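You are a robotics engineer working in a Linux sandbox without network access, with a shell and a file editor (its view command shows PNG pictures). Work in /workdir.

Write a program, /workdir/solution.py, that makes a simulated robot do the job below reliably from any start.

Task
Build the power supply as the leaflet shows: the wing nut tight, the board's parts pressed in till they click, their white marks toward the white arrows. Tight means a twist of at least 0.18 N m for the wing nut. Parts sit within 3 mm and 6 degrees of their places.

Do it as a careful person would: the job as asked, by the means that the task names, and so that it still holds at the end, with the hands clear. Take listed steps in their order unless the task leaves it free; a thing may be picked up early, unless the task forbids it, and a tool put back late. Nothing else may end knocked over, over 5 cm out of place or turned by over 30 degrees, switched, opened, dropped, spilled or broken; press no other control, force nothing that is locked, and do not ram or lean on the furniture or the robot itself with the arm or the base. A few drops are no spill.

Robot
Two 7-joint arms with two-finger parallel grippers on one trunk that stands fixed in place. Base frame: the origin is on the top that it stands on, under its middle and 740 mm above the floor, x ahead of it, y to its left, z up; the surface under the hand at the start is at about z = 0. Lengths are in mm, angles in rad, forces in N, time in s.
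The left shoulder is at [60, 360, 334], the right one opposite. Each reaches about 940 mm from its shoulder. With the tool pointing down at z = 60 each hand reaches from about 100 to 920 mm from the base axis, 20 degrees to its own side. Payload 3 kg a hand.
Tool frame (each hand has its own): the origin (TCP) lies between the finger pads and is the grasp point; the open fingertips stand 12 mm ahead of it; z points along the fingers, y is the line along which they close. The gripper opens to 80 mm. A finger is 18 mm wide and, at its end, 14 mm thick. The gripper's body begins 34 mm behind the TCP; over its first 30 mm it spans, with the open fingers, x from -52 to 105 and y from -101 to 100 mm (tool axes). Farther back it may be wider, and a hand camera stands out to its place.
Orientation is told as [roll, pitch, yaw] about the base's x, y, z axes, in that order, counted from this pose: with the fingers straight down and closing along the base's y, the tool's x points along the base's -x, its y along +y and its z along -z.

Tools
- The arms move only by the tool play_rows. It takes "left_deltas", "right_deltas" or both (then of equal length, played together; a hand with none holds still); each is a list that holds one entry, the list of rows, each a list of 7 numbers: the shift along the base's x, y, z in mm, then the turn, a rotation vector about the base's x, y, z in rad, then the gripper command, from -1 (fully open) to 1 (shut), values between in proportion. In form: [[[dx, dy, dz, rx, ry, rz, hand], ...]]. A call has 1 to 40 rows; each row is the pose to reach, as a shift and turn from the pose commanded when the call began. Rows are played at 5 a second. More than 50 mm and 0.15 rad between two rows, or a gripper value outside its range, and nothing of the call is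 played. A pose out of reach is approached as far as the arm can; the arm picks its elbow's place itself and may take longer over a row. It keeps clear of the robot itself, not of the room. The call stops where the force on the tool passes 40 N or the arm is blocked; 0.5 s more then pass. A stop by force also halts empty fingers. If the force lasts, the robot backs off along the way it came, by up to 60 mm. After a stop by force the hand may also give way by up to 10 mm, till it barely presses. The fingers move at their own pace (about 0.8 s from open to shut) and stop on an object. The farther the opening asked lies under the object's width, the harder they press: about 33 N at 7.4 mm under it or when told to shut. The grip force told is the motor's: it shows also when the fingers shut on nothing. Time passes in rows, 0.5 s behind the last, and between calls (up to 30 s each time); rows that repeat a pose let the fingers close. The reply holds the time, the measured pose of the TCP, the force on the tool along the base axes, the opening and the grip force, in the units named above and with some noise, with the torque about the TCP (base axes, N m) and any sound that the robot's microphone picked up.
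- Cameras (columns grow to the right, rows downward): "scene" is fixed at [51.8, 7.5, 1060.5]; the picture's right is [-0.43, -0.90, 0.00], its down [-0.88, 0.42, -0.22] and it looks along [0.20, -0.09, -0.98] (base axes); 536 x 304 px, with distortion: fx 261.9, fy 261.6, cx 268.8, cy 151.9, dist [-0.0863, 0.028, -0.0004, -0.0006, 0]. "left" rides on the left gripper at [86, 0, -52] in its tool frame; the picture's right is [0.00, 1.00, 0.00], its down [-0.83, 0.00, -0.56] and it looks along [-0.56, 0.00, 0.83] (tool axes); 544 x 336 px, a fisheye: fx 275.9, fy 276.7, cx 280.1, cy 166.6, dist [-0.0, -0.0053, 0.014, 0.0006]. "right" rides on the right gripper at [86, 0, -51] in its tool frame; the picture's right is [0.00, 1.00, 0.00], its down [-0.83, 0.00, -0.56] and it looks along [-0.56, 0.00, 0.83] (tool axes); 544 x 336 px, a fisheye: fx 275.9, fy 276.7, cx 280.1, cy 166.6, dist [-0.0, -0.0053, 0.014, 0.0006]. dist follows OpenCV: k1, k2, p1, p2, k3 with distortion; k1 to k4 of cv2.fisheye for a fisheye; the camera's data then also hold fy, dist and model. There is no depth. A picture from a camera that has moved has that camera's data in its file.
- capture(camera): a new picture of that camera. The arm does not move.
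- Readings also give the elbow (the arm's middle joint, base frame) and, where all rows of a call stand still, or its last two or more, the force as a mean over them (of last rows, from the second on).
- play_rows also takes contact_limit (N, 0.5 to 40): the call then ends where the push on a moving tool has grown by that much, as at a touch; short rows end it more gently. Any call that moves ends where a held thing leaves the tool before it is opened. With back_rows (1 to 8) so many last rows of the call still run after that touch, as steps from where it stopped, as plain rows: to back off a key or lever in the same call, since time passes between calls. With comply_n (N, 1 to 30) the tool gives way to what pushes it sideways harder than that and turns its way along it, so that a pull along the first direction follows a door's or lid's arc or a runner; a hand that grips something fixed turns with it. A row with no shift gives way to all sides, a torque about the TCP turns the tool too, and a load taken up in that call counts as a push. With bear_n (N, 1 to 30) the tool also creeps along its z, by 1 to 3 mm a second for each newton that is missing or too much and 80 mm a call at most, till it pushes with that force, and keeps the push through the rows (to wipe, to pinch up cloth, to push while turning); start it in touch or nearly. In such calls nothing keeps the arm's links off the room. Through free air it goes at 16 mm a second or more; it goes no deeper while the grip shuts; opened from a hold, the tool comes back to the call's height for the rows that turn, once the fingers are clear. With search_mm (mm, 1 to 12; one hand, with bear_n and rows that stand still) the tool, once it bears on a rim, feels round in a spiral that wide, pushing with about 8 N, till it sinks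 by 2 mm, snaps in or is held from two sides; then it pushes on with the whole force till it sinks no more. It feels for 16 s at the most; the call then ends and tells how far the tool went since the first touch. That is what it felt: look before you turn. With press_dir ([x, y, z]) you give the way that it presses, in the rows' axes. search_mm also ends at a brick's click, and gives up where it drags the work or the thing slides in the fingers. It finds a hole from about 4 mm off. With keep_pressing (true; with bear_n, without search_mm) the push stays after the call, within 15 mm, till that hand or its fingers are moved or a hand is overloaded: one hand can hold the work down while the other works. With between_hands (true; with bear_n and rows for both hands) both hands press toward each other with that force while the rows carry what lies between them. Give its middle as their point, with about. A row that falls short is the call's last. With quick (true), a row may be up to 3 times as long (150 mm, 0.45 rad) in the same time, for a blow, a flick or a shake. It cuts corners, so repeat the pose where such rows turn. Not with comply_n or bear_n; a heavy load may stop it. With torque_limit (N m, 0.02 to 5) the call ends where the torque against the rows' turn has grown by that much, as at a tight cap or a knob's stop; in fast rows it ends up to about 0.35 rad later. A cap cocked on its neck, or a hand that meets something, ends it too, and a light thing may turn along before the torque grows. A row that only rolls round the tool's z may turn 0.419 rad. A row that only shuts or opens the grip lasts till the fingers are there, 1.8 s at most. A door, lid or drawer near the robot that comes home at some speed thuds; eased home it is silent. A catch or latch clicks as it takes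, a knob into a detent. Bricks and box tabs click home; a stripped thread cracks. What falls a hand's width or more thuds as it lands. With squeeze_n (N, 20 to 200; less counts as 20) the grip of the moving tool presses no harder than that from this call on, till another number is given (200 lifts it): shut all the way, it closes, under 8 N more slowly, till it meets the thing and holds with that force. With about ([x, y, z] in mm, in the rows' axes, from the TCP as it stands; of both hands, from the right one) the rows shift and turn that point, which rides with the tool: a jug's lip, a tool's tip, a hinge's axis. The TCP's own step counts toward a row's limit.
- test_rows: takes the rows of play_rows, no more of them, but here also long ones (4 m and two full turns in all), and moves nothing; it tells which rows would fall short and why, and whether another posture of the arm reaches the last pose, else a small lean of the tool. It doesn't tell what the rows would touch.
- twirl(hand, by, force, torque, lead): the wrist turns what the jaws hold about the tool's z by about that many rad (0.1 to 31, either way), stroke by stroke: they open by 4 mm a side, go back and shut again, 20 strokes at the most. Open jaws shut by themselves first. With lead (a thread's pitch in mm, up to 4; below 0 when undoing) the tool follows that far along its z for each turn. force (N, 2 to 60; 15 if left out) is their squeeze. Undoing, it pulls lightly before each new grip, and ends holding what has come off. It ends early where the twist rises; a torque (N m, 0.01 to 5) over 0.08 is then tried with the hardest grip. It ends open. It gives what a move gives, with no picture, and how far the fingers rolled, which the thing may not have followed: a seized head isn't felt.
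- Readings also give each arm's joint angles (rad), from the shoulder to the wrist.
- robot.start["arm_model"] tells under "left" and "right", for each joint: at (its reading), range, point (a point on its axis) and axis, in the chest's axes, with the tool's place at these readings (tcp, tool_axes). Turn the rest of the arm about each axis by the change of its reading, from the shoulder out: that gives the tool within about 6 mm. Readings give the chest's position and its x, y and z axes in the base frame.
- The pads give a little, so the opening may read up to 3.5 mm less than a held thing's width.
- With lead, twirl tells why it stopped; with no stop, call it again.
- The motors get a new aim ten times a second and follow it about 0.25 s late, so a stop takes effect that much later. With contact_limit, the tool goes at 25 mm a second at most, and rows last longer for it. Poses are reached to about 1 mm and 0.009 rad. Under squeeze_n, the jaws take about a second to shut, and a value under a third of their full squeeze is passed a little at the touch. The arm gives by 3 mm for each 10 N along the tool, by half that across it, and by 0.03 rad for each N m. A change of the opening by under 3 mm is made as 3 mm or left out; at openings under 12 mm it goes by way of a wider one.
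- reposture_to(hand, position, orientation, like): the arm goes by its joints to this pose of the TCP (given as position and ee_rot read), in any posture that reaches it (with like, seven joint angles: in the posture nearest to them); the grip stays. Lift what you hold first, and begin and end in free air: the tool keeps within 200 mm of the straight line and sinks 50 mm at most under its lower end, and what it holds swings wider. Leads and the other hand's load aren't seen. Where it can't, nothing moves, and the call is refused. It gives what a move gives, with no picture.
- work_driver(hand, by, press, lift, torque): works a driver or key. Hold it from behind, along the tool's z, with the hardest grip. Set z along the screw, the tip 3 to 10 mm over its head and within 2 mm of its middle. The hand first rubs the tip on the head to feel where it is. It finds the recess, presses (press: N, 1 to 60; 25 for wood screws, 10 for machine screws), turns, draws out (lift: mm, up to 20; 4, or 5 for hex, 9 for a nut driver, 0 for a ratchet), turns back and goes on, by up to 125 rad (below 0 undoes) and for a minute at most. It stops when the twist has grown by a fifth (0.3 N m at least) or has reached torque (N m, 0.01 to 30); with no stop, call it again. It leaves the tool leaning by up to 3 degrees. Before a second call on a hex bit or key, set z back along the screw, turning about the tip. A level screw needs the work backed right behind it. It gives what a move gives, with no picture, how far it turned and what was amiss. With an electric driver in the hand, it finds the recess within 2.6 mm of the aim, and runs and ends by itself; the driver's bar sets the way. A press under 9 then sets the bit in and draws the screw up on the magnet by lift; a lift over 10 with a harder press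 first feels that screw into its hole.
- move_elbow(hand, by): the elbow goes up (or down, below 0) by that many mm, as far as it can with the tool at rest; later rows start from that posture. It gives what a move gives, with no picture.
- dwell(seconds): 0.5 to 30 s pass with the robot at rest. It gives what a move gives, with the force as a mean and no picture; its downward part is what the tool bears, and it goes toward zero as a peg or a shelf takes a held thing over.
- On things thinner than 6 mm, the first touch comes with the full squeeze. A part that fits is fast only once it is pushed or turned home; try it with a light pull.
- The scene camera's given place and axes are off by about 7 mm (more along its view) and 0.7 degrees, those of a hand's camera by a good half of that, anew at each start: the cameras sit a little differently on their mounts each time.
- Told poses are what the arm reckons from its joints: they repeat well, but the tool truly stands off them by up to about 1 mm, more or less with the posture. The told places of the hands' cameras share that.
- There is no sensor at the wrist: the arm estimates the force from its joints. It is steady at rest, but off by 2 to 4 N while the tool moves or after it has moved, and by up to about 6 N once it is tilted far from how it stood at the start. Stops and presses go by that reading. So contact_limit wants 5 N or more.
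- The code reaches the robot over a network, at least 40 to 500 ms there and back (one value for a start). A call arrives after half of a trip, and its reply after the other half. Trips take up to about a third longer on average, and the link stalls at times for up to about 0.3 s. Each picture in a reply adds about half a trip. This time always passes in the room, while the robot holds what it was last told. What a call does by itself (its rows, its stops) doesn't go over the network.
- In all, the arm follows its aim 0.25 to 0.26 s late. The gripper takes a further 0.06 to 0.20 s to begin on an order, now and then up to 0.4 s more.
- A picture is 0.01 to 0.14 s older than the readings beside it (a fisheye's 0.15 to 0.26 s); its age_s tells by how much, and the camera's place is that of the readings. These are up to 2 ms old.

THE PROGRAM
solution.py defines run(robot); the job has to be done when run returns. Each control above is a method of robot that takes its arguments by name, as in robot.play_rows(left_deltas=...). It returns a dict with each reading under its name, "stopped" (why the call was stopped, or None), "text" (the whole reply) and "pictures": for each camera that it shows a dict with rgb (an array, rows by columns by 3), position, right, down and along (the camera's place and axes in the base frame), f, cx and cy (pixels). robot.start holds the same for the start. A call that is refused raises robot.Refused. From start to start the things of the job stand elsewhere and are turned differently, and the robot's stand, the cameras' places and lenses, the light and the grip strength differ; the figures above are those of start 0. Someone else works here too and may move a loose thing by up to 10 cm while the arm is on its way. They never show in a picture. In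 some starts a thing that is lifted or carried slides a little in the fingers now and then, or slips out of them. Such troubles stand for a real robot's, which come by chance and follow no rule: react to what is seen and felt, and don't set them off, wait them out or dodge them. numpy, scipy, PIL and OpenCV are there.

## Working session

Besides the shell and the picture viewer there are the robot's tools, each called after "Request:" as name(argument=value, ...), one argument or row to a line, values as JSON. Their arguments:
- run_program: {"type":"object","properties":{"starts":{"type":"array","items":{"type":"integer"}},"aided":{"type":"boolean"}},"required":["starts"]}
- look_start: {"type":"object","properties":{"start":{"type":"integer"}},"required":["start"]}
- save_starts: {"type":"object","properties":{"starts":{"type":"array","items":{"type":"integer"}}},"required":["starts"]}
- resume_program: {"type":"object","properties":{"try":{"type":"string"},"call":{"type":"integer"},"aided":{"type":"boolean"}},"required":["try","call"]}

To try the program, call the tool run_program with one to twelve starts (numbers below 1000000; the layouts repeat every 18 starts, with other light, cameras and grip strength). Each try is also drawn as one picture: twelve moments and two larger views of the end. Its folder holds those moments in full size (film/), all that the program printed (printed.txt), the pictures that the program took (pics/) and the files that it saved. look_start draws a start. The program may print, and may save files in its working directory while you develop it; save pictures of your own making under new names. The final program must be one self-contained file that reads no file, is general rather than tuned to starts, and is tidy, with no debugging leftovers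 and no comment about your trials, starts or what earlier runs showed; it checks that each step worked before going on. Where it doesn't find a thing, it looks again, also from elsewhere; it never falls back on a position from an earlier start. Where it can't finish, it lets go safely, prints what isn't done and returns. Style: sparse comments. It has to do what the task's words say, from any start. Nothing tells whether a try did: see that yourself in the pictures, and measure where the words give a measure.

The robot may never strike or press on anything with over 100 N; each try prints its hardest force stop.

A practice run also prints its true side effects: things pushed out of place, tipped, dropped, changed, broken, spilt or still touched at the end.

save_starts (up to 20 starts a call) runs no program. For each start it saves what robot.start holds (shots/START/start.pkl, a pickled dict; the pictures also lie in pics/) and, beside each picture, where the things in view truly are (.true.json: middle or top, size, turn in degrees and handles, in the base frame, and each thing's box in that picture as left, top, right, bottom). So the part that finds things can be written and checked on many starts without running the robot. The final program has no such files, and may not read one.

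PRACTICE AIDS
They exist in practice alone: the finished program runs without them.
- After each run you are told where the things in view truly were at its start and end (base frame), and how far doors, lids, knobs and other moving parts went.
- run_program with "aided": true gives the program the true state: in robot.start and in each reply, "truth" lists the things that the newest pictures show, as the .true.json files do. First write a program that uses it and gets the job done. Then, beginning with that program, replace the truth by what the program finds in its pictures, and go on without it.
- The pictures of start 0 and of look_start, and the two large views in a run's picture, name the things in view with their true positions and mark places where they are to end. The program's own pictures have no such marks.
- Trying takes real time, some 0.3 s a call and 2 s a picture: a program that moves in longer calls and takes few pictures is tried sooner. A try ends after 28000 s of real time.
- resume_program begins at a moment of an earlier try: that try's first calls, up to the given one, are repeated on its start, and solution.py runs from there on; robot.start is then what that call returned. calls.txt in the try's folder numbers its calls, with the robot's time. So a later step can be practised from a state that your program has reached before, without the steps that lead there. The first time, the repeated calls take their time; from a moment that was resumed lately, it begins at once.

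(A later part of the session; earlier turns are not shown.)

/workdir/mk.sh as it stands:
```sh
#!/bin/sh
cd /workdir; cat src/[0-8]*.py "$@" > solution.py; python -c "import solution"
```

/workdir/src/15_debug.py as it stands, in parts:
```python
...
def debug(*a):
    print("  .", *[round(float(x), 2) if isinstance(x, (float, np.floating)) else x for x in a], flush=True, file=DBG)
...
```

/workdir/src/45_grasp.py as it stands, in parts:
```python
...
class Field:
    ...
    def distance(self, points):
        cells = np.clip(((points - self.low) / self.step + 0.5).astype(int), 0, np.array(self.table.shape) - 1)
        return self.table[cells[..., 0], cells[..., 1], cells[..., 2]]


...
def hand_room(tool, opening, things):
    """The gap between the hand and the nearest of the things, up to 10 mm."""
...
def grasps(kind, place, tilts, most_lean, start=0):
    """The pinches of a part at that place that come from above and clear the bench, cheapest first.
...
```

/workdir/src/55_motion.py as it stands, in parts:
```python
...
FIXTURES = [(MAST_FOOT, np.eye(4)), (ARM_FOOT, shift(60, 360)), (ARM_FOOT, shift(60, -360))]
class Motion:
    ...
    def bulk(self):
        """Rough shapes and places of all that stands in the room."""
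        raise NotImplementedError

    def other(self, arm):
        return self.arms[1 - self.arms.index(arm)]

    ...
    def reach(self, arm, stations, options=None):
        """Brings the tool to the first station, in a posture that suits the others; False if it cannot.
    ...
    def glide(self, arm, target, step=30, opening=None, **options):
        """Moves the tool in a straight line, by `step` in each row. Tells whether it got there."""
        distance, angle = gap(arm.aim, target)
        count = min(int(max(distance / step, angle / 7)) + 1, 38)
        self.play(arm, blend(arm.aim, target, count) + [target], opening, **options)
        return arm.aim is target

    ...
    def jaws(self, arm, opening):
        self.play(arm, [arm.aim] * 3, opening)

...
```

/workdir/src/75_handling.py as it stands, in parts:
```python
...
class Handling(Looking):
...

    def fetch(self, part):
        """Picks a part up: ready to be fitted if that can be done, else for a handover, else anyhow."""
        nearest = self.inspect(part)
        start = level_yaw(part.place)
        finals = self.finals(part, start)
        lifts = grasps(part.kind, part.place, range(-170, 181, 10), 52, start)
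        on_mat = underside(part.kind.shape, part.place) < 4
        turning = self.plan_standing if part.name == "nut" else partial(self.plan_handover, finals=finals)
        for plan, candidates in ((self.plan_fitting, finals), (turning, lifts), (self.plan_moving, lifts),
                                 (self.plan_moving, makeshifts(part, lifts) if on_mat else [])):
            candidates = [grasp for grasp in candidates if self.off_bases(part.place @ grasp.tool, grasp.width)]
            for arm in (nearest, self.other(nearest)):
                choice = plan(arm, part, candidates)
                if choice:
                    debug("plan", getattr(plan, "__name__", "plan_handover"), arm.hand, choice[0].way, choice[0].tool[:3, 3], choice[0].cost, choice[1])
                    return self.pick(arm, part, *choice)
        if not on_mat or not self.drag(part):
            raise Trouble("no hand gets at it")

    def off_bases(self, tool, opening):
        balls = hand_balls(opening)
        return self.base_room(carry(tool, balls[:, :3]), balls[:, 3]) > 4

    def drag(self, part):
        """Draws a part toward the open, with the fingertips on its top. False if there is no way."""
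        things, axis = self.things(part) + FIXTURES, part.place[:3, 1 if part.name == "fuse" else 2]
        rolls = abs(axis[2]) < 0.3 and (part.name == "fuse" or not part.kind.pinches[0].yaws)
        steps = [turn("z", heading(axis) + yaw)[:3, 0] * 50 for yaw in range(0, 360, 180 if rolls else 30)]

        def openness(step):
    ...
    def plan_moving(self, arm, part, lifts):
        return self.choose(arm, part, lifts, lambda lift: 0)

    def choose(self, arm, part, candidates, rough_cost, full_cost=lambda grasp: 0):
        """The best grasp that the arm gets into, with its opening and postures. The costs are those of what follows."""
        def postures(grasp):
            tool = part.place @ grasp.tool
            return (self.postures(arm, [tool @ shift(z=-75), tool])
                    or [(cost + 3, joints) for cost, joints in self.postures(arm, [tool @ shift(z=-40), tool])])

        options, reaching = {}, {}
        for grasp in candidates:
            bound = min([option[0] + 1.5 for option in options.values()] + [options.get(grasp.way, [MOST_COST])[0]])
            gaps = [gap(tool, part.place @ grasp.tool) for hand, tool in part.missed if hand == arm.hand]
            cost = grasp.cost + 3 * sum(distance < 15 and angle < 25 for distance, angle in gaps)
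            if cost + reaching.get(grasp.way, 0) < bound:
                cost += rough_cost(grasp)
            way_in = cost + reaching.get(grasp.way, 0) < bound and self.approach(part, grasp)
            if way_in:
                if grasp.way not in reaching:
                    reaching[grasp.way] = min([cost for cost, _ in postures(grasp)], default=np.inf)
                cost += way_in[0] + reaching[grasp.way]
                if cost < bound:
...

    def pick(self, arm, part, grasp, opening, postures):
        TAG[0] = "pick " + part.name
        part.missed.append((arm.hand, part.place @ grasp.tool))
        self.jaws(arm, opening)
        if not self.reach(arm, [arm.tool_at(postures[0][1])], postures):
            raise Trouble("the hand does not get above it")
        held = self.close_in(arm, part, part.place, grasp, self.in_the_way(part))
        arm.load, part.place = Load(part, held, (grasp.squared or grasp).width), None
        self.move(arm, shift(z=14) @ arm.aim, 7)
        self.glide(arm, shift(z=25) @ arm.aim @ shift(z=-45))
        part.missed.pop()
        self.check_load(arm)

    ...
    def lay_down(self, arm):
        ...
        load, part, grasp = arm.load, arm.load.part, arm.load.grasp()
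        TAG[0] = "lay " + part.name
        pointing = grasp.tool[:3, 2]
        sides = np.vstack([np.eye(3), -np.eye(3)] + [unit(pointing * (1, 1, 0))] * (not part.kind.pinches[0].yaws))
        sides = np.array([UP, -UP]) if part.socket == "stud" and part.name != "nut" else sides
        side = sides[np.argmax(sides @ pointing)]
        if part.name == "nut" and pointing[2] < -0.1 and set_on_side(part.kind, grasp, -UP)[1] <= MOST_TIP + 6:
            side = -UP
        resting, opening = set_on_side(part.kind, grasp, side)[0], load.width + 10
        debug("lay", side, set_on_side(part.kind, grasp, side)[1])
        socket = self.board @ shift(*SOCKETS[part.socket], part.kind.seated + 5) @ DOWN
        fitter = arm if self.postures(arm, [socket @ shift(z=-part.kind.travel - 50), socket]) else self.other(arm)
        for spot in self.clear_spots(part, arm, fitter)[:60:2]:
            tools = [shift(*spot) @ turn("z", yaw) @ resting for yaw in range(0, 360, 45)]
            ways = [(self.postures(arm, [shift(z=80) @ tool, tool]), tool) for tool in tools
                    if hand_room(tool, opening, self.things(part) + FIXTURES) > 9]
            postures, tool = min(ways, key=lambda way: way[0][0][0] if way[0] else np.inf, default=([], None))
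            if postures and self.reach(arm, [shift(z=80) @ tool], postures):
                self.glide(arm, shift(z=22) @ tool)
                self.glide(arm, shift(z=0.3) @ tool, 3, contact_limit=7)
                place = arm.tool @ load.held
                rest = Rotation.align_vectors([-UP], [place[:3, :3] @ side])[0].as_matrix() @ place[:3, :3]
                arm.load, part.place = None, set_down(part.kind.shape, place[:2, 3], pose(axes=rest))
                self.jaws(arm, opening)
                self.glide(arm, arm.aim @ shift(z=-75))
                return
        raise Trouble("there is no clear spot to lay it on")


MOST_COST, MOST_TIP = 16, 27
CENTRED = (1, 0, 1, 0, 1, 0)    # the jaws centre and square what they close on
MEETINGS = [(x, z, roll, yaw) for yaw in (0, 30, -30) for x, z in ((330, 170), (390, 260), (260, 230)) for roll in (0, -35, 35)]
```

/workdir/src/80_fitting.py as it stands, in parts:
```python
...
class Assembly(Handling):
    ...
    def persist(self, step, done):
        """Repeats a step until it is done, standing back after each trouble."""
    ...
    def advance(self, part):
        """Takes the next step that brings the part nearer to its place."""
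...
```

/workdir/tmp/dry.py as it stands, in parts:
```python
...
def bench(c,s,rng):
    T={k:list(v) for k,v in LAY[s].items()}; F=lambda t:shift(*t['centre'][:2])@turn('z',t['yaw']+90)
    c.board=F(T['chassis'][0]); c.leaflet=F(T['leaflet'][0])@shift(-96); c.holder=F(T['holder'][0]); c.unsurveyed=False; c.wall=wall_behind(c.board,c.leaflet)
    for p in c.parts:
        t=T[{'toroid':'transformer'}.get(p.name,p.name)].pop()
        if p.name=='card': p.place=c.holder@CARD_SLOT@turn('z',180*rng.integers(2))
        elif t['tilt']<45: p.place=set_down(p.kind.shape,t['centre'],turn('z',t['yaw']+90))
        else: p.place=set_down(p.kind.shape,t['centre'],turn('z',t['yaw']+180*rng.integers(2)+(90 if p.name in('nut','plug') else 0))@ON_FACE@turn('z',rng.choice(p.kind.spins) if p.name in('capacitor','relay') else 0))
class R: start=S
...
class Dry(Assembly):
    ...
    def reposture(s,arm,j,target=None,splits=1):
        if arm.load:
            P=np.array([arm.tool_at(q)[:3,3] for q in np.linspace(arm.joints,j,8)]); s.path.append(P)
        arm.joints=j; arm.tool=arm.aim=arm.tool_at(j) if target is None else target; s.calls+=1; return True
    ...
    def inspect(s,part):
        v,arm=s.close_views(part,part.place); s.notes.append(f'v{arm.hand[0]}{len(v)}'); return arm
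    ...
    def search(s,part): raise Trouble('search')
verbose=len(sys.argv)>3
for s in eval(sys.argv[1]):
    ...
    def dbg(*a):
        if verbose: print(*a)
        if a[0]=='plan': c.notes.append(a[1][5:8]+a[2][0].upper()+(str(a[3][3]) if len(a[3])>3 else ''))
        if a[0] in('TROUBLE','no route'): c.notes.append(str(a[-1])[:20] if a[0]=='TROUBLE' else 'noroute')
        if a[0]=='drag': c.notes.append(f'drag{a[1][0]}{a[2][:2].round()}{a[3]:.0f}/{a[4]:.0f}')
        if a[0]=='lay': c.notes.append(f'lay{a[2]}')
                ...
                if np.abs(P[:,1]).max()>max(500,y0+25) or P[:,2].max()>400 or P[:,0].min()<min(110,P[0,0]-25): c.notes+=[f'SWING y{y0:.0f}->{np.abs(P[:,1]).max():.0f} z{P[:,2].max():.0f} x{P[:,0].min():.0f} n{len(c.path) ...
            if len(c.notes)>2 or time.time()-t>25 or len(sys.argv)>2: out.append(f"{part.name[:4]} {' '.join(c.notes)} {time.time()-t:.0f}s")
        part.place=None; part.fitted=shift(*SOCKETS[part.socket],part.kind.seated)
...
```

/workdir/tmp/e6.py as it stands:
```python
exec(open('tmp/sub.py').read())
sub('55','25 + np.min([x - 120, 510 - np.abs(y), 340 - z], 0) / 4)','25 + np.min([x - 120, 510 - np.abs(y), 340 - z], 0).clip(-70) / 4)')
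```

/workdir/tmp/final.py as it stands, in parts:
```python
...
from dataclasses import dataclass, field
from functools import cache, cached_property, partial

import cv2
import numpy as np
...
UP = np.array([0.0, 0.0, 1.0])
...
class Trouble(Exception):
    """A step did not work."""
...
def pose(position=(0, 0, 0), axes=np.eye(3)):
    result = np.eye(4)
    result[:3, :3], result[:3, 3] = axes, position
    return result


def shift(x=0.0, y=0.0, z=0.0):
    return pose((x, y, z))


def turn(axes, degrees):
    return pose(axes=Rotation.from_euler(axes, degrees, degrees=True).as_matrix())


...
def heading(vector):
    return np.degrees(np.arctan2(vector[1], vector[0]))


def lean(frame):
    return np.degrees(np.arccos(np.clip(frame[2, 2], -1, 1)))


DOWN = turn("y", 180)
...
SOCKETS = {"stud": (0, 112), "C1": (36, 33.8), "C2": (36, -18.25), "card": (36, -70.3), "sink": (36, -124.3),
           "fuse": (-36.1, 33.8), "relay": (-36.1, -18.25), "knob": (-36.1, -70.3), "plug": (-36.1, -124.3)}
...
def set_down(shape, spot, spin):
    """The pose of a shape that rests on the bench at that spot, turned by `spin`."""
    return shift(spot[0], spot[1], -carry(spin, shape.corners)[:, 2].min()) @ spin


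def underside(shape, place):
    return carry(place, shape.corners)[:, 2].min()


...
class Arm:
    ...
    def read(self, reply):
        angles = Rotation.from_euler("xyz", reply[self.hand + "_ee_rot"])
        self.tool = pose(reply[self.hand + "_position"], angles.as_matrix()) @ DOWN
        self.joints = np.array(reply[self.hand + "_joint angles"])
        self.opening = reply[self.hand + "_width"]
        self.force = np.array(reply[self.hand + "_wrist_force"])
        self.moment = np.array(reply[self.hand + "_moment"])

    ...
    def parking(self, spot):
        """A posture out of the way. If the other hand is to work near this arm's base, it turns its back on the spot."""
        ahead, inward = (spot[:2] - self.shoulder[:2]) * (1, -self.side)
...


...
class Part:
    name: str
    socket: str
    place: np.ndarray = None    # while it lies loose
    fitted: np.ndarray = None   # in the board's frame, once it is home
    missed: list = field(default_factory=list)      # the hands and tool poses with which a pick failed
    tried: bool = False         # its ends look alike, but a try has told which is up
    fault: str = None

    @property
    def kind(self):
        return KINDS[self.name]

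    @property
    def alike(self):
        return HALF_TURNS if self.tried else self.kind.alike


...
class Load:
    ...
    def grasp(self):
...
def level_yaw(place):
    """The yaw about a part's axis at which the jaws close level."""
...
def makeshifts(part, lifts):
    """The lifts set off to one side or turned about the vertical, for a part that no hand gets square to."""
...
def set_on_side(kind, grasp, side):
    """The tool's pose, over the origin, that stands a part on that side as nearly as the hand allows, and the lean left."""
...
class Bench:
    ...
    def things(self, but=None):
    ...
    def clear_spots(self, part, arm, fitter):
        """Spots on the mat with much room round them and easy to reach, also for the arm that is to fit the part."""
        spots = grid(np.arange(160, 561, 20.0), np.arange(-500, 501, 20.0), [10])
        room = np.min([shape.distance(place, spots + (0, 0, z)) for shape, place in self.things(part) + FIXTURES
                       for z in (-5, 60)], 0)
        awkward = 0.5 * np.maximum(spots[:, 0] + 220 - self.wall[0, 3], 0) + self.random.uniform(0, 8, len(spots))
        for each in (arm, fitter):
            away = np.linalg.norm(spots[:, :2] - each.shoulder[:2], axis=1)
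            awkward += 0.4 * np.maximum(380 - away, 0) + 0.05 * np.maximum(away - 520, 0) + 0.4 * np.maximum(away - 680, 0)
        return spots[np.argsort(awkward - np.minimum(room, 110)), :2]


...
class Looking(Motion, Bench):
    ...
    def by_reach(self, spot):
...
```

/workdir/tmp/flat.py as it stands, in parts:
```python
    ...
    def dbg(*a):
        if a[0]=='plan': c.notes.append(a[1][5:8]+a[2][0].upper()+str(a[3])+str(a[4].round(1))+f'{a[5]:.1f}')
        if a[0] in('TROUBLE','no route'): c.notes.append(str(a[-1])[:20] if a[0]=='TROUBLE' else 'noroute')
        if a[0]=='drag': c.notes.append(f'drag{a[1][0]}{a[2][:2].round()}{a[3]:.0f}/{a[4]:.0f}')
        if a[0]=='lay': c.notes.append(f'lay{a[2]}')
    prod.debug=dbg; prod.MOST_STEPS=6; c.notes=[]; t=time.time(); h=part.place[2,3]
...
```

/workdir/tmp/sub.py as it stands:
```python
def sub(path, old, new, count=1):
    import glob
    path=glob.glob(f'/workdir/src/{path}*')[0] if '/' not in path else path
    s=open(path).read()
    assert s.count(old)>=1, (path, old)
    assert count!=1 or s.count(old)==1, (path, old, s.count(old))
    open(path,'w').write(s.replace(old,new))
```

```bash
cd /workdir && cat > tmp/e1.py <<'E'
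exec(open('tmp/sub.py').read())
s=open('src/75_handling.py').read()
a=s.index('    def fetch(self, part):'); b=s.index('    def off_bases')
s=s[:a]+'''    def fetch(self, part):
        """Picks a part up, or draws it toward the open if no hand gets at it."""
        nearest = self.inspect(part)
        on_mat = underside(part.kind.shape, part.place) < 4
        choice = self.plan_pick(part, (nearest, self.other(nearest)), 4 if on_mat else 3)
        if choice:
            self.pick(part, *choice)
        elif not on_mat or not self.drag(part):
            raise Trouble("no hand gets at it")

    def plan_pick(self, part, arms, resorts):
        """The arm, grasp, opening and postures for a pick, by the first of so many resorts that works, or None.

        The resorts are to hold it ready for fitting, ready for turning it over, squarely, and anyhow."""
        start = level_yaw(part.place)
        finals = self.finals(part, start)
        lifts = grasps(part.kind, part.place, range(-170, 181, 10), 52, start)
        turning = self.plan_standing if part.name == "nut" else partial(self.plan_handover, finals=finals)
        for plan, candidates in ((self.plan_fitting, finals), (turning, lifts), (self.plan_moving, lifts),
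                                 (self.plan_moving, makeshifts(part, lifts) if resorts > 3 else []))[:resorts]:
            candidates = [grasp for grasp in candidates if self.off_bases(part.place @ grasp.tool, grasp.width)]
            for arm in arms:
                choice = plan(arm, part, candidates)
                if choice:
                    debug("plan" if resorts > 2 else "prospect", getattr(plan, "__name__", "plan_handover"), arm.hand, choice[0].way, choice[0].tool[:3, 3], choice[0].cost, choice[1])
                    return (arm, *choice)
        return None

'''+s[b:]
s=s.replace("def pick(self, arm, part, grasp, opening, postures):","def pick(self, part, arm, grasp, opening, postures):")
a=s.index('        resting, opening = set_on_side'); b=s.index('\n\nMOST_COST')
s=s[:a]+'''        debug("lay", side, set_on_side(part.kind, grasp, side)[1])

        def settled(tool):
            place = tool @ load.held
            rest = Rotation.align_vectors([-UP], [place[:3, :3] @ side])[0].as_matrix() @ place[:3, :3]
            return set_down(part.kind.shape, place[:2, 3], pose(axes=rest))

        ways = self.laying_ways(arm, set_on_side(part.kind, grasp, side)[0])
        for tool, postures in chain((way for way in ways if self.leads_on(arm, settled(way[0]))), ways):
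            if self.reach(arm, [shift(z=80) @ tool], postures):
                debug("laid", tool[:3, 3], heading(tool[:, 0]), len(ways), [way[0] is tool for way in ways].index(True))
                part.laid.append(tool[:2, 3])
                self.glide(arm, shift(z=22) @ tool)
                self.glide(arm, shift(z=0.3) @ tool, 3, contact_limit=7)
                arm.load, part.place = None, settled(arm.tool)
                self.jaws(arm, load.width + LAYING_PLAY)
                self.glide(arm, arm.aim @ shift(z=-75))
                return
        raise Trouble("there is no clear spot to lay it on")

    def laying_ways(self, arm, resting):
        """Tool poses and their postures for laying the load down, at a few clear spots and turned in several ways."""
        part, ways, spots = arm.load.part, [], []
        socket = self.board @ shift(*SOCKETS[part.socket], part.kind.seated + 5) @ DOWN
        fitter = arm if self.postures(arm, [socket @ shift(z=-part.kind.travel - 50), socket]) else self.other(arm)
        for spot in self.clear_spots(part, arm, fitter):
            if len(ways) < 9 and len(spots) < 15 and all(np.linalg.norm(spot - old) > 70 for old in spots):
                spots.append(spot)
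                tools = [shift(*spot) @ turn("z", yaw) @ resting for yaw in range(0, 360, 45)]
                found = [(tool, self.postures(arm, [shift(z=80) @ tool, tool])) for tool in tools
                         if hand_room(tool, arm.load.width + LAYING_PLAY, self.things(part) + FIXTURES) > 9]
                ways += sorted((way for way in found if way[1]), key=lambda way: way[1][0][0])[:3]
        return ways

    def leads_on(self, arm, place):
        """Whether the load, if it lay in that place, could be picked up there in a grasp that brings it further."""
        load = arm.load
        arm.load, load.part.place = None, place
        try:
            return self.plan_pick(load.part, self.by_reach(place[:3, 3]), 2) is not None
        finally:
            arm.load, load.part.place = load, None
'''+s[b:]
s=s.replace("MOST_COST, MOST_TIP = 16, 27","MOST_COST, MOST_TIP, LAYING_PLAY = 16, 27, 10")
open('src/75_handling.py','w').write(s)
sub('60','''    tried: bool = False ''','''    laid: list = field(default_factory=list)        # the spots where it has been laid down
    tried: bool = False ''')
sub('60','''        for each in (arm, fitter):
''','''        awkward += sum(50 * (np.linalg.norm(spots[:, :2] - old, axis=1) < 70) for old in part.laid)
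        for each in (arm, fitter):
''')
sub('10','from functools import cache, cached_property, partial\n','from functools import cache, cached_property, partial\nfrom itertools import chain\n')
E
python tmp/e1.py; sed -i "s/        if a\[0\]=='lay': c.notes.append(f'lay{a\[2\]}')/        if a[0]=='lay': c.notes.append(f'lay{a[2]}')\n        if a[0]=='laid': c.notes.append(f'@{a[1][:2].round()}#{a[4]}')/" tmp/dry.py tmp/flat.py
(OMP_NUM_THREADS=1 python tmp/dry.py "range(0,9)" > tmp/d1.txt 2>&1 &  OMP_NUM_THREADS=1 python tmp/dry.py "range(9,18)" > tmp/d2.txt 2>&1 ; wait); cat tmp/d1.txt tmp/d2.txt
```

```text
Still running in the background as job /tmp/bash_jobs.1000/eb8fa097cfea (pid 8342).
```

```bash
cd /workdir && cat tmp/d1.txt tmp/d2.txt
```

```text
0 disc vl2 fitL short:pick223 3s | nut vl2 staR lay15 @[207.  -0.]#0 vl2 fitL 7s | capa vr2 movR lay0 @[199.  -1.]#0 vr2 hanR 15s | capa vr2 movR lay0 @[200. 100.]#0 vl2 hanL 16s | rela vr2 hanR short:pick223 4s
1 nut vl2 staL lay18 @[506. 420.]#0 vl2 fitL 7s | rela vr2 hanR short:pick223 9s | plug vr2 movR lay0 @[204. 100.]#0 vl2 hanL 13s
2 nut vr2 staR lay18 @[206. 200.]#0 vl2 fitL 9s | capa vr2 hanR short:pick223 8s | fuse vr2 movR K104 short:pick223 lay0 @[180. 198.]#0 vl2 fitR 12s
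3 seat vl2 fitR K104 5s | nut vl2 staL lay15 @[465. 405.]#0 vl2 fitL 6s | capa vr2 movR lay0 @[ 482. -502.]#0 vr2 fitR SWING y221->502 z343 x170 n6   11s | sink vr2 movR lay0 @[ 497. -443.]#0 vr2 hanR 18s | knob vr2 fitR SWING y322->502 z188 x299 n6   2s
4 nut vr2 staR lay18 @[176. 136.]#0 vl2 fitL 7s | rela vr2 movR lay0 @[ 560. -440.]#0 vr2 hanR 12s
5 nut vl2 staL lay18 @[520. 406.]#0 vl2 fitL 5s | card vr2 fitR SWING y316->512 z233 x371 n4   2s
6 nut vl2 staL lay15 @[445. 395.]#0 vl2 fitL 6s | capa vr2 hanR hid-0.9 6s | knob vr2 movR lay0 @[401. 200.]#0 vl2 fitL 21s
7 nut vl2 movL lay0 @[502. 342.]#0 vl2 staL lay15 @[ 207. -140.]#0 vr2 fitR 16s | fuse vr2 fitR short:pick223 2s
8 seat vl2 movR14 K104 lay0 @[ 441. -501.]#0 vr2 fitR SWING y213->501 z206 x110 n7   16s | toro vl2 hanL 25s | nut vl2 staL lay15 @[425. 305.]#0 vl2 fitR 14s | capa vr2 dragl[-13.  48.]28/30 vr2 movR lay0 @[ 462. -502.]#0 vr2 fitR SWING y209->502 z236 x154 n8   18s | fuse vr2 movR lay12 @[ 446. -466.]#0 vr2 hanR 16s | rela vr2 hanR short:pick223 11s | knob vr2 fitR SWING y375->501 z269 x249 n5   2s
9 nut vl2 staL lay18 @[464. 364.]#0 vl2 fitL 7s | capa vr2 movR lay0 @[200. 121.]#0 vl2 hanL 19s | capa vr2 movR lay0 @[203. 120.]#0 vl2 fitL 11s | knob vr2 movR lay12 @[ 556. -484.]#0 vr2 hanR 14s | plug vr2 movR lay0 @[173.  -0.]#0 vr2 hanR 16s
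10 nut vl2 staL lay15 @[465. 305.]#0 vl2 fitL 8s | rela vr2 hanR short:pick223 3s
11 nut vl2 staL lay15 @[460. 247.]#0 vl2 fitR 11s | sink vr2 hanR SWING y244->500 z312 x321 n8   10s | rela vr2 hanR short:pick223 4s | plug vr2 movR lay0 @[461. 240.]#0 vl2 hanR 19s
12 nut vl2 staR lay15 @[ 485. -505.]#0 vr2 fitR SWING y224->505 z262 x253 n7   11s | fuse vr2 movR short:pick223 lay0 @[ 500. -480.]#0 vr2 fitR 9s | rela vl2 movL lay0 @[456. 496.]#0 vl2 hanL 16s | plug vr2 movR lay0 @[ 464. -356.]#0 vr2 hanR 16s
13 nut vl2 staL lay15 @[460. 307.]#0 vl2 fitL 8s
14 nut vl2 staL lay21 @[364. 284.]#0 vl2 fitR 12s
15 nut vl2 staL lay15 @[427. 500.]#0 vl2 fitL 8s
16 nut vl2 movL lay0 @[438. 438.]#0 vl2 staL lay15 @[485. 505.]#0 vl2 fitL SWING y258->505 z153 x219 n8   14s | rela vr2 movR lay0 @[ 482. -338.]#0 vr2 hanR 17s | plug vr2 movR lay0 @[ 467. -507.]#0 vr2 hanR SWING y237->507 z178 x299 n4   17s
17 nut vl2 staL lay27 @[540. 495.]#0 vl2 fitL 7s | capa vr2 movR lay0 @[199.  -1.]#0 vl2 hanL 18s | knob vr2 movR lay12 @[ 520. -505.]#0 vr2 hanR 18s
```

```bash
cd /workdir && cat > tmp/mc.py <<'E'
import sys
src=open('tmp/dry.py').read().split('verbose=len')[0]
exec(src)
names=sys.argv[3].split(',') if len(sys.argv)>3 else None
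for seed in eval(sys.argv[1]):
    rng=np.random.default_rng(seed)
    s=int(rng.choice([2,8,14,7,11,13,9,3,12,16]) if rng.random()<0.6 else rng.integers(18))
    c=Dry(R); bench(c,s,rng); c.random=np.random.default_rng(seed)
    for a in c.arms: c.reposture(a,a.parking(np.zeros(3)))
    k=int(rng.choice([i for i,p in enumerate(c.parts) if not names or p.name in names]))
    for part in c.parts[:k]: part.place=None; part.fitted=shift(*SOCKETS[part.socket],part.kind.seated)
    part=c.parts[k]; old=part.place; moved=rng.random()<0.5 and part.name!='card'
    size=np.linalg.norm(part.kind.bulk.corners[:,:2],axis=1).max()
    for _ in range(1000):
        xy=old[:2,3]+rng.uniform(50,100)*turn('z',rng.uniform(0,360))[:2,0] if moved else rng.uniform((120,-480),(560,480))
        if min(sh.distance(pl,np.array([[*xy,3]]))[0] for sh,pl in c.things(part)+FIXTURES)>size+14: break
    if moved: rest=pose(axes=old[:3,:3])
    else:
        rests=part.kind.rests[1:] if part.name=='card' else part.kind.rests
        rest=rests[0 if rng.random()<0.5 else rng.integers(len(rests))]@turn('z',rng.choice(part.kind.spins) if part.name in('capacitor','relay','knob') else 0)
    part.place=set_down(part.kind.shape,xy,turn('z',rng.uniform(0,360))@rest); L=lean(part.place)
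    def dbg(*a):
        if len(sys.argv)>4: print(*a)
        if a[0]=='plan': c.notes.append(a[1][5:8]+a[2][0].upper())
        if a[0] in('TROUBLE','no route'): c.notes.append(str(a[-1])[-60:] if a[0]=='TROUBLE' else 'noroute')
        if a[0]=='drag': c.notes.append(f'drag{a[1][0]}')
        if a[0]=='lay': c.notes.append(f'lay{a[2]}')
        if a[0]=='laid': c.notes.append(f'@{a[1][:2].round()}#{a[4]}')
    prod.debug=dbg; prod.MOST_STEPS=int(sys.argv[2]); c.notes=[]; t=time.time()
    try: c.persist(lambda: c.advance(part), lambda: part.fitted is not None)
    except Failure as e: c.notes.append('FAILED')
    print(seed,'L',s,part.name,'moved' if moved else 'fell',xy.round(),round(L),' '.join(n for n in c.notes if n[0]!='v' and n[:5]!='short'),f'{time.time()-t:.0f}s',flush=True)
E
(OMP_NUM_THREADS=1 python tmp/mc.py "range(0,50)" 10 nut > tmp/m1.txt 2>&1 &  OMP_NUM_THREADS=1 python tmp/mc.py "range(100,150)" 10 > tmp/m2.txt 2>&1 ; wait); cat tmp/m1.txt tmp/m2.txt
```

```text
Still running in the background as job /tmp/bash_jobs.1000/59630fa1a9f4 (pid 8517).
```

```bash
cd /workdir && cat tmp/m1.txt tmp/m2.txt | cut -c1-210
```

```text
0 L 9 nut fell [359. 418.] 90 staL lay15 @[487. 380.]#0 fitL 7s
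1 L 3 nut moved [384. 391.] 90 staL lay15 @[485. 475.]#0 fitL 8s
2 L 8 nut moved [511. 300.] 90 movL lay0 @[420. 300.]#0 staL lay15 @[460. 247.]#0 staL lay0 @[340. 301.]#0 fitR 28s
3 L 8 nut moved [612. 410.] 90 movL lay0 @[423. 300.]#0 staL lay15 @[465. 245.]#0 fitR 16s
4 L 15 nut moved [339. 350.] 90 staL lay18 @[520. 506.]#0 fitL 7s
5 L 0 nut moved [236. 117.] 90 staL lay18 @[544. 264.]#0 fitL 7s
6 L 13 nut moved [579. 374.] 90 movL lay0 @[440. 357.]#0 staL lay15 @[425. 495.]#0 fitL 14s
7 L 12 nut fell [558. 281.] 90 movL lay0 @[500. 483.]#0 staL lay15 @[485. 365.]#0 fitL 13s
8 L 14 nut moved [209. 254.] 90 movL lay0 @[360. 283.]#0 staL lay15 @[285. 285.]#0 fitR 18s
9 L 17 nut fell [132. -60.] 90 staR lay18 @[166. 160.]#0 fitL 7s
10 L 4 nut fell [307. 439.] 90 staL lay15 @[485. 495.]#0 fitL 7s
11 L 3 nut moved [238. 310.] 90 movL lay0 @[422. 498.]#0 staL lay15 @[445. 345.]#0 fitL 14s
12 L 16 nut moved [444. 160.] 90 movL lay0 @[482. 462.]#0 staL lay15 @[425. 505.]#0 fitL 13s
13 L 14 nut moved [359. 238.] 90 staL lay21 @[365. 305.]#0 fitR 11s
14 L 11 nut fell [ 448. -419.] 90 staR lay15 @[ 460. -427.]#0 fitR 9s
15 L 12 nut moved [377. 213.] 90 staL lay15 @[505. 475.]#0 fitL 8s
16 L 12 nut fell [201. 188.] 90 staL lay18 @[504. 424.]#0 fitL 8s
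17 L 1 nut fell [ 444. -465.] 90 staR lay15 @[205. 115.]#0 fitL 8s
18 L 14 nut fell [258. 227.] 90 staR lay15 @[245. 295.]#0 fitR 15s
19 L 7 nut fell [257. 400.] 90 movL lay36 @[492. 400.]#0 staL lay15 @[ 207. -140.]#0 fitR 18s
20 L 14 nut fell [ 478. -475.] 90 staR lay15 @[245. 295.]#0 staL lay0 @[362. 302.]#0 fitR 27s
21 L 6 nut moved [461. 174.] 90 movL lay0 @[443. 400.]#0 staL lay15 @[485. 345.]#0 fitL 12s
22 L 9 nut fell [143.  53.] 90 staL lay18 @[560. 306.]#0 fitL 7s
23 L 7 nut moved [322. 245.] 90 staL lay15 @[560. 447.]#0 fitL 8s
24 L 3 nut moved [345. 299.] 90 staL lay15 @[485. 385.]#0 fitL 8s
25 L 12 nut fell [ 173. -263.] 90 movL lay12 @[459. 342.]#0 staL lay15 @[465. 505.]#0 fitL 15s
26 L 13 nut moved [554. 384.] 90 staL lay15 @[445. 385.]#0 fitL 8s
27 L 3 nut moved [369. 355.] 90 staL lay18 @[464. 324.]#0 fitL 7s
28 L 3 nut fell [354. 274.] 90 staL lay15 @[485. 495.]#0 fitL 8s
29 L 13 nut moved [523. 366.] 90 staL lay15 @[465. 495.]#0 fitL 8s
30 L 3 nut moved [249. 340.] 90 staL lay18 @[480. 486.]#0 fitL 10s
31 L 8 nut moved [514. 447.] 90 staL lay15 @[445. 305.]#0 fitR 10s
32 L 12 nut fell [385. 397.] 90 staL lay15 @[465. 495.]#0 fitL 8s
33 L 7 nut fell [ 227. -432.] 90 movR lay0 @[162. 162.]#1 staR lay15 @[207. 240.]#0 fitR K105 20s
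34 L 8 nut fell [349. 446.] 90 staL lay15 @[445. 305.]#0 fitR 11s
35 L 12 nut fell [477. 388.] 180 movL lay0 @[500. 440.]#0 movL lay0 @[460. 320.]#0 movL lay0 @[422. 500.]#0 movL lay0 @[522. 360.]#0 movL lay0 @[440. 400.]#0 FAILED 68s
36 L 11 nut fell [409. 417.] 90 staL lay18 @[464. 244.]#0 fitR 11s
37 L 11 nut moved [391. 489.] 90 staL lay15 @[465. 245.]#0 fitR 12s
38 L 7 nut moved [334. 236.] 90 staL lay15 @[560. 447.]#0 fitL 8s
39 L 14 nut moved [271. 307.] 90 movL lay0 @[360. 303.]#0 staL lay15 @[285. 285.]#0 fitR 16s
40 L 0 nut moved [174.  37.] 90 movL lay0 @[437. 400.]#0 staL lay15 @[505. 225.]#0 fitL 12s
41 L 14 nut fell [442. 347.] 90 staL lay15 @[360. 293.]#0 fitR 12s
42 L 11 nut fell [176. -48.] 90 staR lay27 @[ 423. -503.]#0 fitR 10s
43 L 7 nut moved [338. 251.] 90 staL lay15 @[467. 440.]#0 fitL 7s
44 L 12 nut moved [222. 276.] 90 staL lay18 @[504. 344.]#0 fitL 11s
45 L 3 nut fell [396. 326.] 90 staL lay15 @[445. 385.]#0 fitL 7s
46 L 3 nut fell [345. 239.] 90 movL lay0 @[502. 462.]#0 staL lay15 @[445. 405.]#0 fitL 11s
47 L 9 nut fell [450. 281.] 0 fitL 2s
48 L 11 nut fell [ 166. -398.] 90 no hand gets at it no hand gets at it no hand gets at it no hand gets at it no hand gets at it no hand gets at it no hand gets at it no hand gets at it no hand gets at it no ha
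49 L 12 nut fell [ 468. -442.] 90 staR lay15 @[ 485. -505.]#0 fitR 9s
100 L 2 relay fell [ 423. -298.] 180 hanR 22s
101 L 12 knob moved [ 433. -284.] 0 fitR 2s
102 L 13 knob fell [ 168. -148.] 180 hanR 26s
103 L 2 nut fell [429. -59.] 90 movR lay0 @[178. 198.]#1 staL lay18 @[444. 364.]#0 fitL 19s
104 L 6 fuse moved [ 387. -541.] 0 fitR 2s
105 L 17 knob fell [365. 224.] 0 fitL 2s
106 L 7 nut moved [468. 251.] 90 staL lay15 @[560. 347.]#0 fitL 8s
107 L 16 capacitor fell [194. 304.] 90 movL lay0 @[442. 422.]#0 fitL 12s
108 L 17 capacitor fell [314. 114.] 90 hanL 6s
109 L 7 toroid fell [359. 479.] 0 fitL 4s
110 L 11 seat fell [486. 330.] 0 movL lay0 @[460. 240.]#0 fitR 36s
111 L 3 relay fell [ 229. -290.] 90 movR lay0 @[ 500. -480.]#0 hanR 14s
112 L 3 relay moved [ 430. -351.] 90 hanR 5s
113 L 3 capacitor moved [ 533. -447.] 90 hanR 5s
114 L 16 capacitor fell [ 513. -375.] 90 hanR 5s
115 L 4 sink moved [ 537. -191.] 90 hanR 5s
116 L 13 nut fell [539. 423.] 90 staL lay15 @[445. 365.]#0 fitL 8s
117 L 4 fuse moved [ 485. -424.] 0 fitR 1s
118 L 11 fuse fell [313. 362.] 0 fitL 2s
119 L 10 card fell [366. 458.] 90 hanL 4s
120 L 4 card fell [134. -27.] 90 dragr movR 7s
121 L 6 capacitor moved [473. -14.] 90 movR lay0 @[ 520. -501.]#0 hanR 19s
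122 L 3 relay moved [ 407. -325.] 90 hanR 3s
123 L 10 plug moved [ 522. -564.] 90 hanR 6s
124 L 14 disc fell [ 555. -233.] 180 hanL 49s
125 L 1 relay fell [ 262. -366.] 180 hanR 14s
126 L 2 relay fell [ 353. -360.] 0 fitL 2s
127 L 9 plug fell [ 238. -434.] 90 movR lay18 @[183.  -0.]#0 hanR 14s
128 L 13 plug fell [ 167. -239.] 90 movL lay0 @[447. 360.]#0 hanL 17s
129 L 8 knob moved [ 587. -388.] 0 fitR hid-1.0 2s
130 L 7 seat fell [ 435. -480.] 0 fitR 3s
131 L 5 knob fell [399. 366.] 180 hanL 20s
132 L 8 card fell [554. 449.] 90 hanL 3s
133 L 0 relay fell [451. 183.] 90 hanL 6s
134 L 7 relay fell [ 209. -150.] 180 hanR 11s
135 L 12 knob fell [ 365. -322.] 0 fitR 2s
136 L 9 plug moved [ 287. -499.] 90 hanR 6s
137 L 4 card fell [150.  -8.] 90 hanR 7s
138 L 3 sink moved [447.  16.] 90 movL lay0 @[474. 400.]#0 hanL 33s
139 L 3 relay moved [ 446. -379.] 90 hanR 3s
140 L 12 capacitor moved [ 463. -203.] 90 hanR 5s
141 L 13 capacitor moved [ 408. -635.] 90 hanR 5s
142 L 13 disc moved [88. 76.] 0 movL lay0 @[461. 461.]#0 fitL 17s
143 L 9 capacitor moved [ 541. -277.] 90 hanR 4s
144 L 5 plug fell [201.  14.] 90 hanL 7s
145 L 1 nut fell [236. 394.] 90 movL lay0 @[544. 356.]#0 staL lay15 @[485. 425.]#0 fitL 15s
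146 L 8 toroid fell [166. -39.] 0 fitR 4s
147 L 8 toroid fell [ 375. -360.] 0 fitR 2s
148 L 7 knob moved [ 571. -392.] 0 fitR 2s
149 L 12 capacitor fell [ 495. -344.] 0 fitR 2s
```

```bash
cd /workdir && cat > tmp/e1.py <<'E'
exec(open('tmp/sub.py').read())
sub('75','''        return self.choose(arm, part, lifts, lambda lift: 0)
''','''        def stays_inverted(lift):
            return part.name == "nut" and lift.tool[2, 2] > 0.68

        return self.choose(arm, part, lifts, lambda lift: 8 * stays_inverted(lift))
''')
E
python tmp/e1.py; sed -e "s/rest=rests\[0 if rng.random()<0.5 else rng.integers(len(rests))\]/rest=rests[rng.integers(1,len(rests)) if len(rests)>1 else 0]/; s/moved=rng.random()<0.5 and/moved=False and/" tmp/mc.py > tmp/mc2.py; sed -e "s/rest=rests\[rng.integers(1,len(rests)) if len(rests)>1 else 0\]/rest=INVERTED/" tmp/mc2.py > tmp/mc3.py
(OMP_NUM_THREADS=1 python tmp/mc3.py "range(200,215)" 10 nut > tmp/m1.txt 2>&1 &  OMP_NUM_THREADS=1 python tmp/mc2.py "range(300,325)" 10 seat,toroid,disc,capacitor,sink,relay,knob,plug > tmp/m2.txt 2>&1 ; wait); cat tmp/m1.txt tmp/m2.txt | cut -c1-210
```

```text
200 L 4 nut fell [ 285. -422.] 180 movR lay36 @[205. 100.]#0 staL lay15 @[425. 495.]#0 fitL 17s
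201 L 2 nut fell [359. 373.] 180 movL lay9 @[445. 425.]#0 staL lay0 @[445. 345.]#0 fitL 14s
202 L 11 nut fell [317. 411.] 180 movL lay9 @[460. 247.]#1 staL lay0 @[406. 294.]#0 fitR 19s
203 L 16 nut fell [ 509. -300.] 180 movR lay9 @[ 540. -507.]#0 staR lay0 @[163. 140.]#0 fitL 14s
204 L 12 nut fell [240. 452.] 180 movL lay9 @[485. 425.]#0 staL lay0 @[440. 317.]#0 fitL 13s
205 L 9 nut fell [ 161. -110.] 180 movR lay36 @[180. 135.]#0 staR lay15 @[200.  67.]#0 fitL 13s
206 L 12 nut fell [503. 277.] 180 movL lay9 @[500. 447.]#0 staL lay0 @[498. 362.]#0 fitL 13s
207 L 14 nut fell [ 269. -479.] 180 movR lay9 @[329. 271.]#1 staR lay0 @[246. 294.]#0 fitR 22s
208 L 15 nut fell [185.  95.] 180 movL lay9 @[460. 467.]#0 staL lay0 @[535. 465.]#0 fitL 13s
209 L 9 nut fell [272. 331.] 180 movL lay9 @[500. 507.]#0 staL lay0 @[498. 322.]#0 fitL 11s
210 L 11 nut fell [323. 297.] 180 movL lay9 @[460. 247.]#1 staL lay0 @[406. 294.]#0 fitR 17s
211 L 2 nut fell [ 368. -378.] 180 movR lay9 @[265. 195.]#0 staR lay18 @[183. 200.]#0 fitL 18s
212 L 3 nut fell [449. 306.] 180 movL lay9 @[480. 507.]#0 staL lay0 @[458. 402.]#0 fitL 12s
213 L 7 nut fell [ 158. -226.] 180 movR lay36 @[165. 140.]#0 staR noroute the hand does not get above it staL lay15 @[480. 393.]#0 fitL 21s
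214 L 7 nut fell [129. -44.] 180 movR lay9 @[205. 145.]#0 staL lay0 @[455. 485.]#0 fitL 13s
300 L 13 capacitor fell [321. 390.] 0 fitL 2s
301 L 8 seat fell [ 138. -467.] 152 no hand gets at it no hand gets at it no hand gets at it no hand gets at it no hand gets at it no hand gets at it no hand gets at it no hand gets at it no hand gets at it no 
302 L 15 relay fell [431. 341.] 180 hanL 18s
303 L 12 capacitor fell [ 489. -289.] 0 fitR 2s
304 L 12 toroid fell [ 123. -154.] 90 hanR 13s
305 L 13 plug fell [ 347. -388.] 180 hanR 14s
306 L 2 plug fell [ 129. -469.] 180 no hand gets at it no hand gets at it no hand gets at it no hand gets at it no hand gets at it no hand gets at it no hand gets at it no hand gets at it no hand gets at it no 
307 L 8 sink fell [129.  90.] 90 hanL 8s
308 L 12 knob fell [460. 263.] 90 hanL 8s
309 L 2 capacitor fell [253. 472.] 0 fitL 3s
310 L 2 capacitor fell [421. -72.] 0 fitR 2s
311 L 14 plug fell [156. 119.] 90 hanR 7s
312 L 12 seat fell [387. 428.] 152 hanL 13s
313 L 3 seat fell [ 422. -463.] 152 hanR 26s
314 L 12 disc fell [247. 386.] 180 hanL 15s
315 L 1 seat fell [ 219. -265.] 152 hanR K104 17s
316 L 8 capacitor fell [470. 389.] 0 fitL 2s
317 L 16 seat fell [254. 372.] 152 hanL 14s
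318 L 15 plug fell [240. 275.] 90 hanL 10s
319 L 3 relay fell [422. 266.] 180 hanL 18s
320 L 4 sink fell [534. 326.] 0 fitL 2s
321 L 2 relay fell [543. 440.] 0 fitL 2s
322 L 14 toroid fell [131.  -3.] 90 hanL 10s
323 L 9 sink fell [161. -46.] 90 hanR 9s
324 L 14 seat fell [472. 459.] 152 hanL 18s
```

```bash
cd /workdir && python fin.py tmp/final.py && ./mk.sh exp.py && cat exp.py && cat ana.py && free -m
```

```text
lines 2600 unused [] long []
odds_table {'row'}


import traceback
def run(robot):
    t0=time.time(); c=Assembly(robot)
    try: c.build()
    except Exception: print(traceback.format_exc())
    finally:
        save_log(); pickle.dump(state(c),open('state.pkl','wb'))
    print('end',time.time()-t0,time.process_time(),c.reply['time'])
def state(c):
    return dict(board=c.board,leaflet=c.leaflet,holder=c.holder,wall=c.wall,parts=[(p.place,p.fitted) for p in c.parts],arms=[(a.mount,a.balance,a.aim,a.asked,a.load and (c.parts.index(a.load.part),a.load.held,a.load.width)) for a in c.arms])
import sys,glob,re
for d in sorted(glob.glob(f'runs/{sys.argv[1]}*')):
    out=[]
    for l in open(d+'/dbg.txt'):
        w=l.split()[1:]
        if not w: continue
        if w[0]=='==': out.append(f'\n  {w[1][:4]}@{w[2]}:')
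        elif w[0]=='plan': out.append(w[1][5:8]+w[2][0].upper())
        elif w[0]=='TROUBLE': out.append('['+' '.join(w[1:])[-16:]+']')
        elif w[0] in('SLIPPED','FAILED','refused','lay','examine','forgotten'): out.append({'examine':'ex','refused':'ref'}.get(w[0],w[0]))
        elif w[0]=='no': out.append('noroute')
        elif w[0]=='HEARD' and 'thud' in l: out.append('THUD')
    t=' '.join(out)
    t=re.sub(r'((?: \S+| \[[^]]*\]){1,5}?)\1{2,}',lambda m:f' ({m.group(1)} )x{len(m.group(0))//len(m.group(1))}',t)
    print(d,''.join('\n'+x[:int(sys.argv[2]) if len(sys.argv)>2 else 300] for x in t.split('\n') if '[' in x or 'ref' in x or 'noroute' in x))
               total        used        free      shared  buff/cache   available
Mem:            3984         350        3522          13         359        3633
Swap:              0           0           0
```

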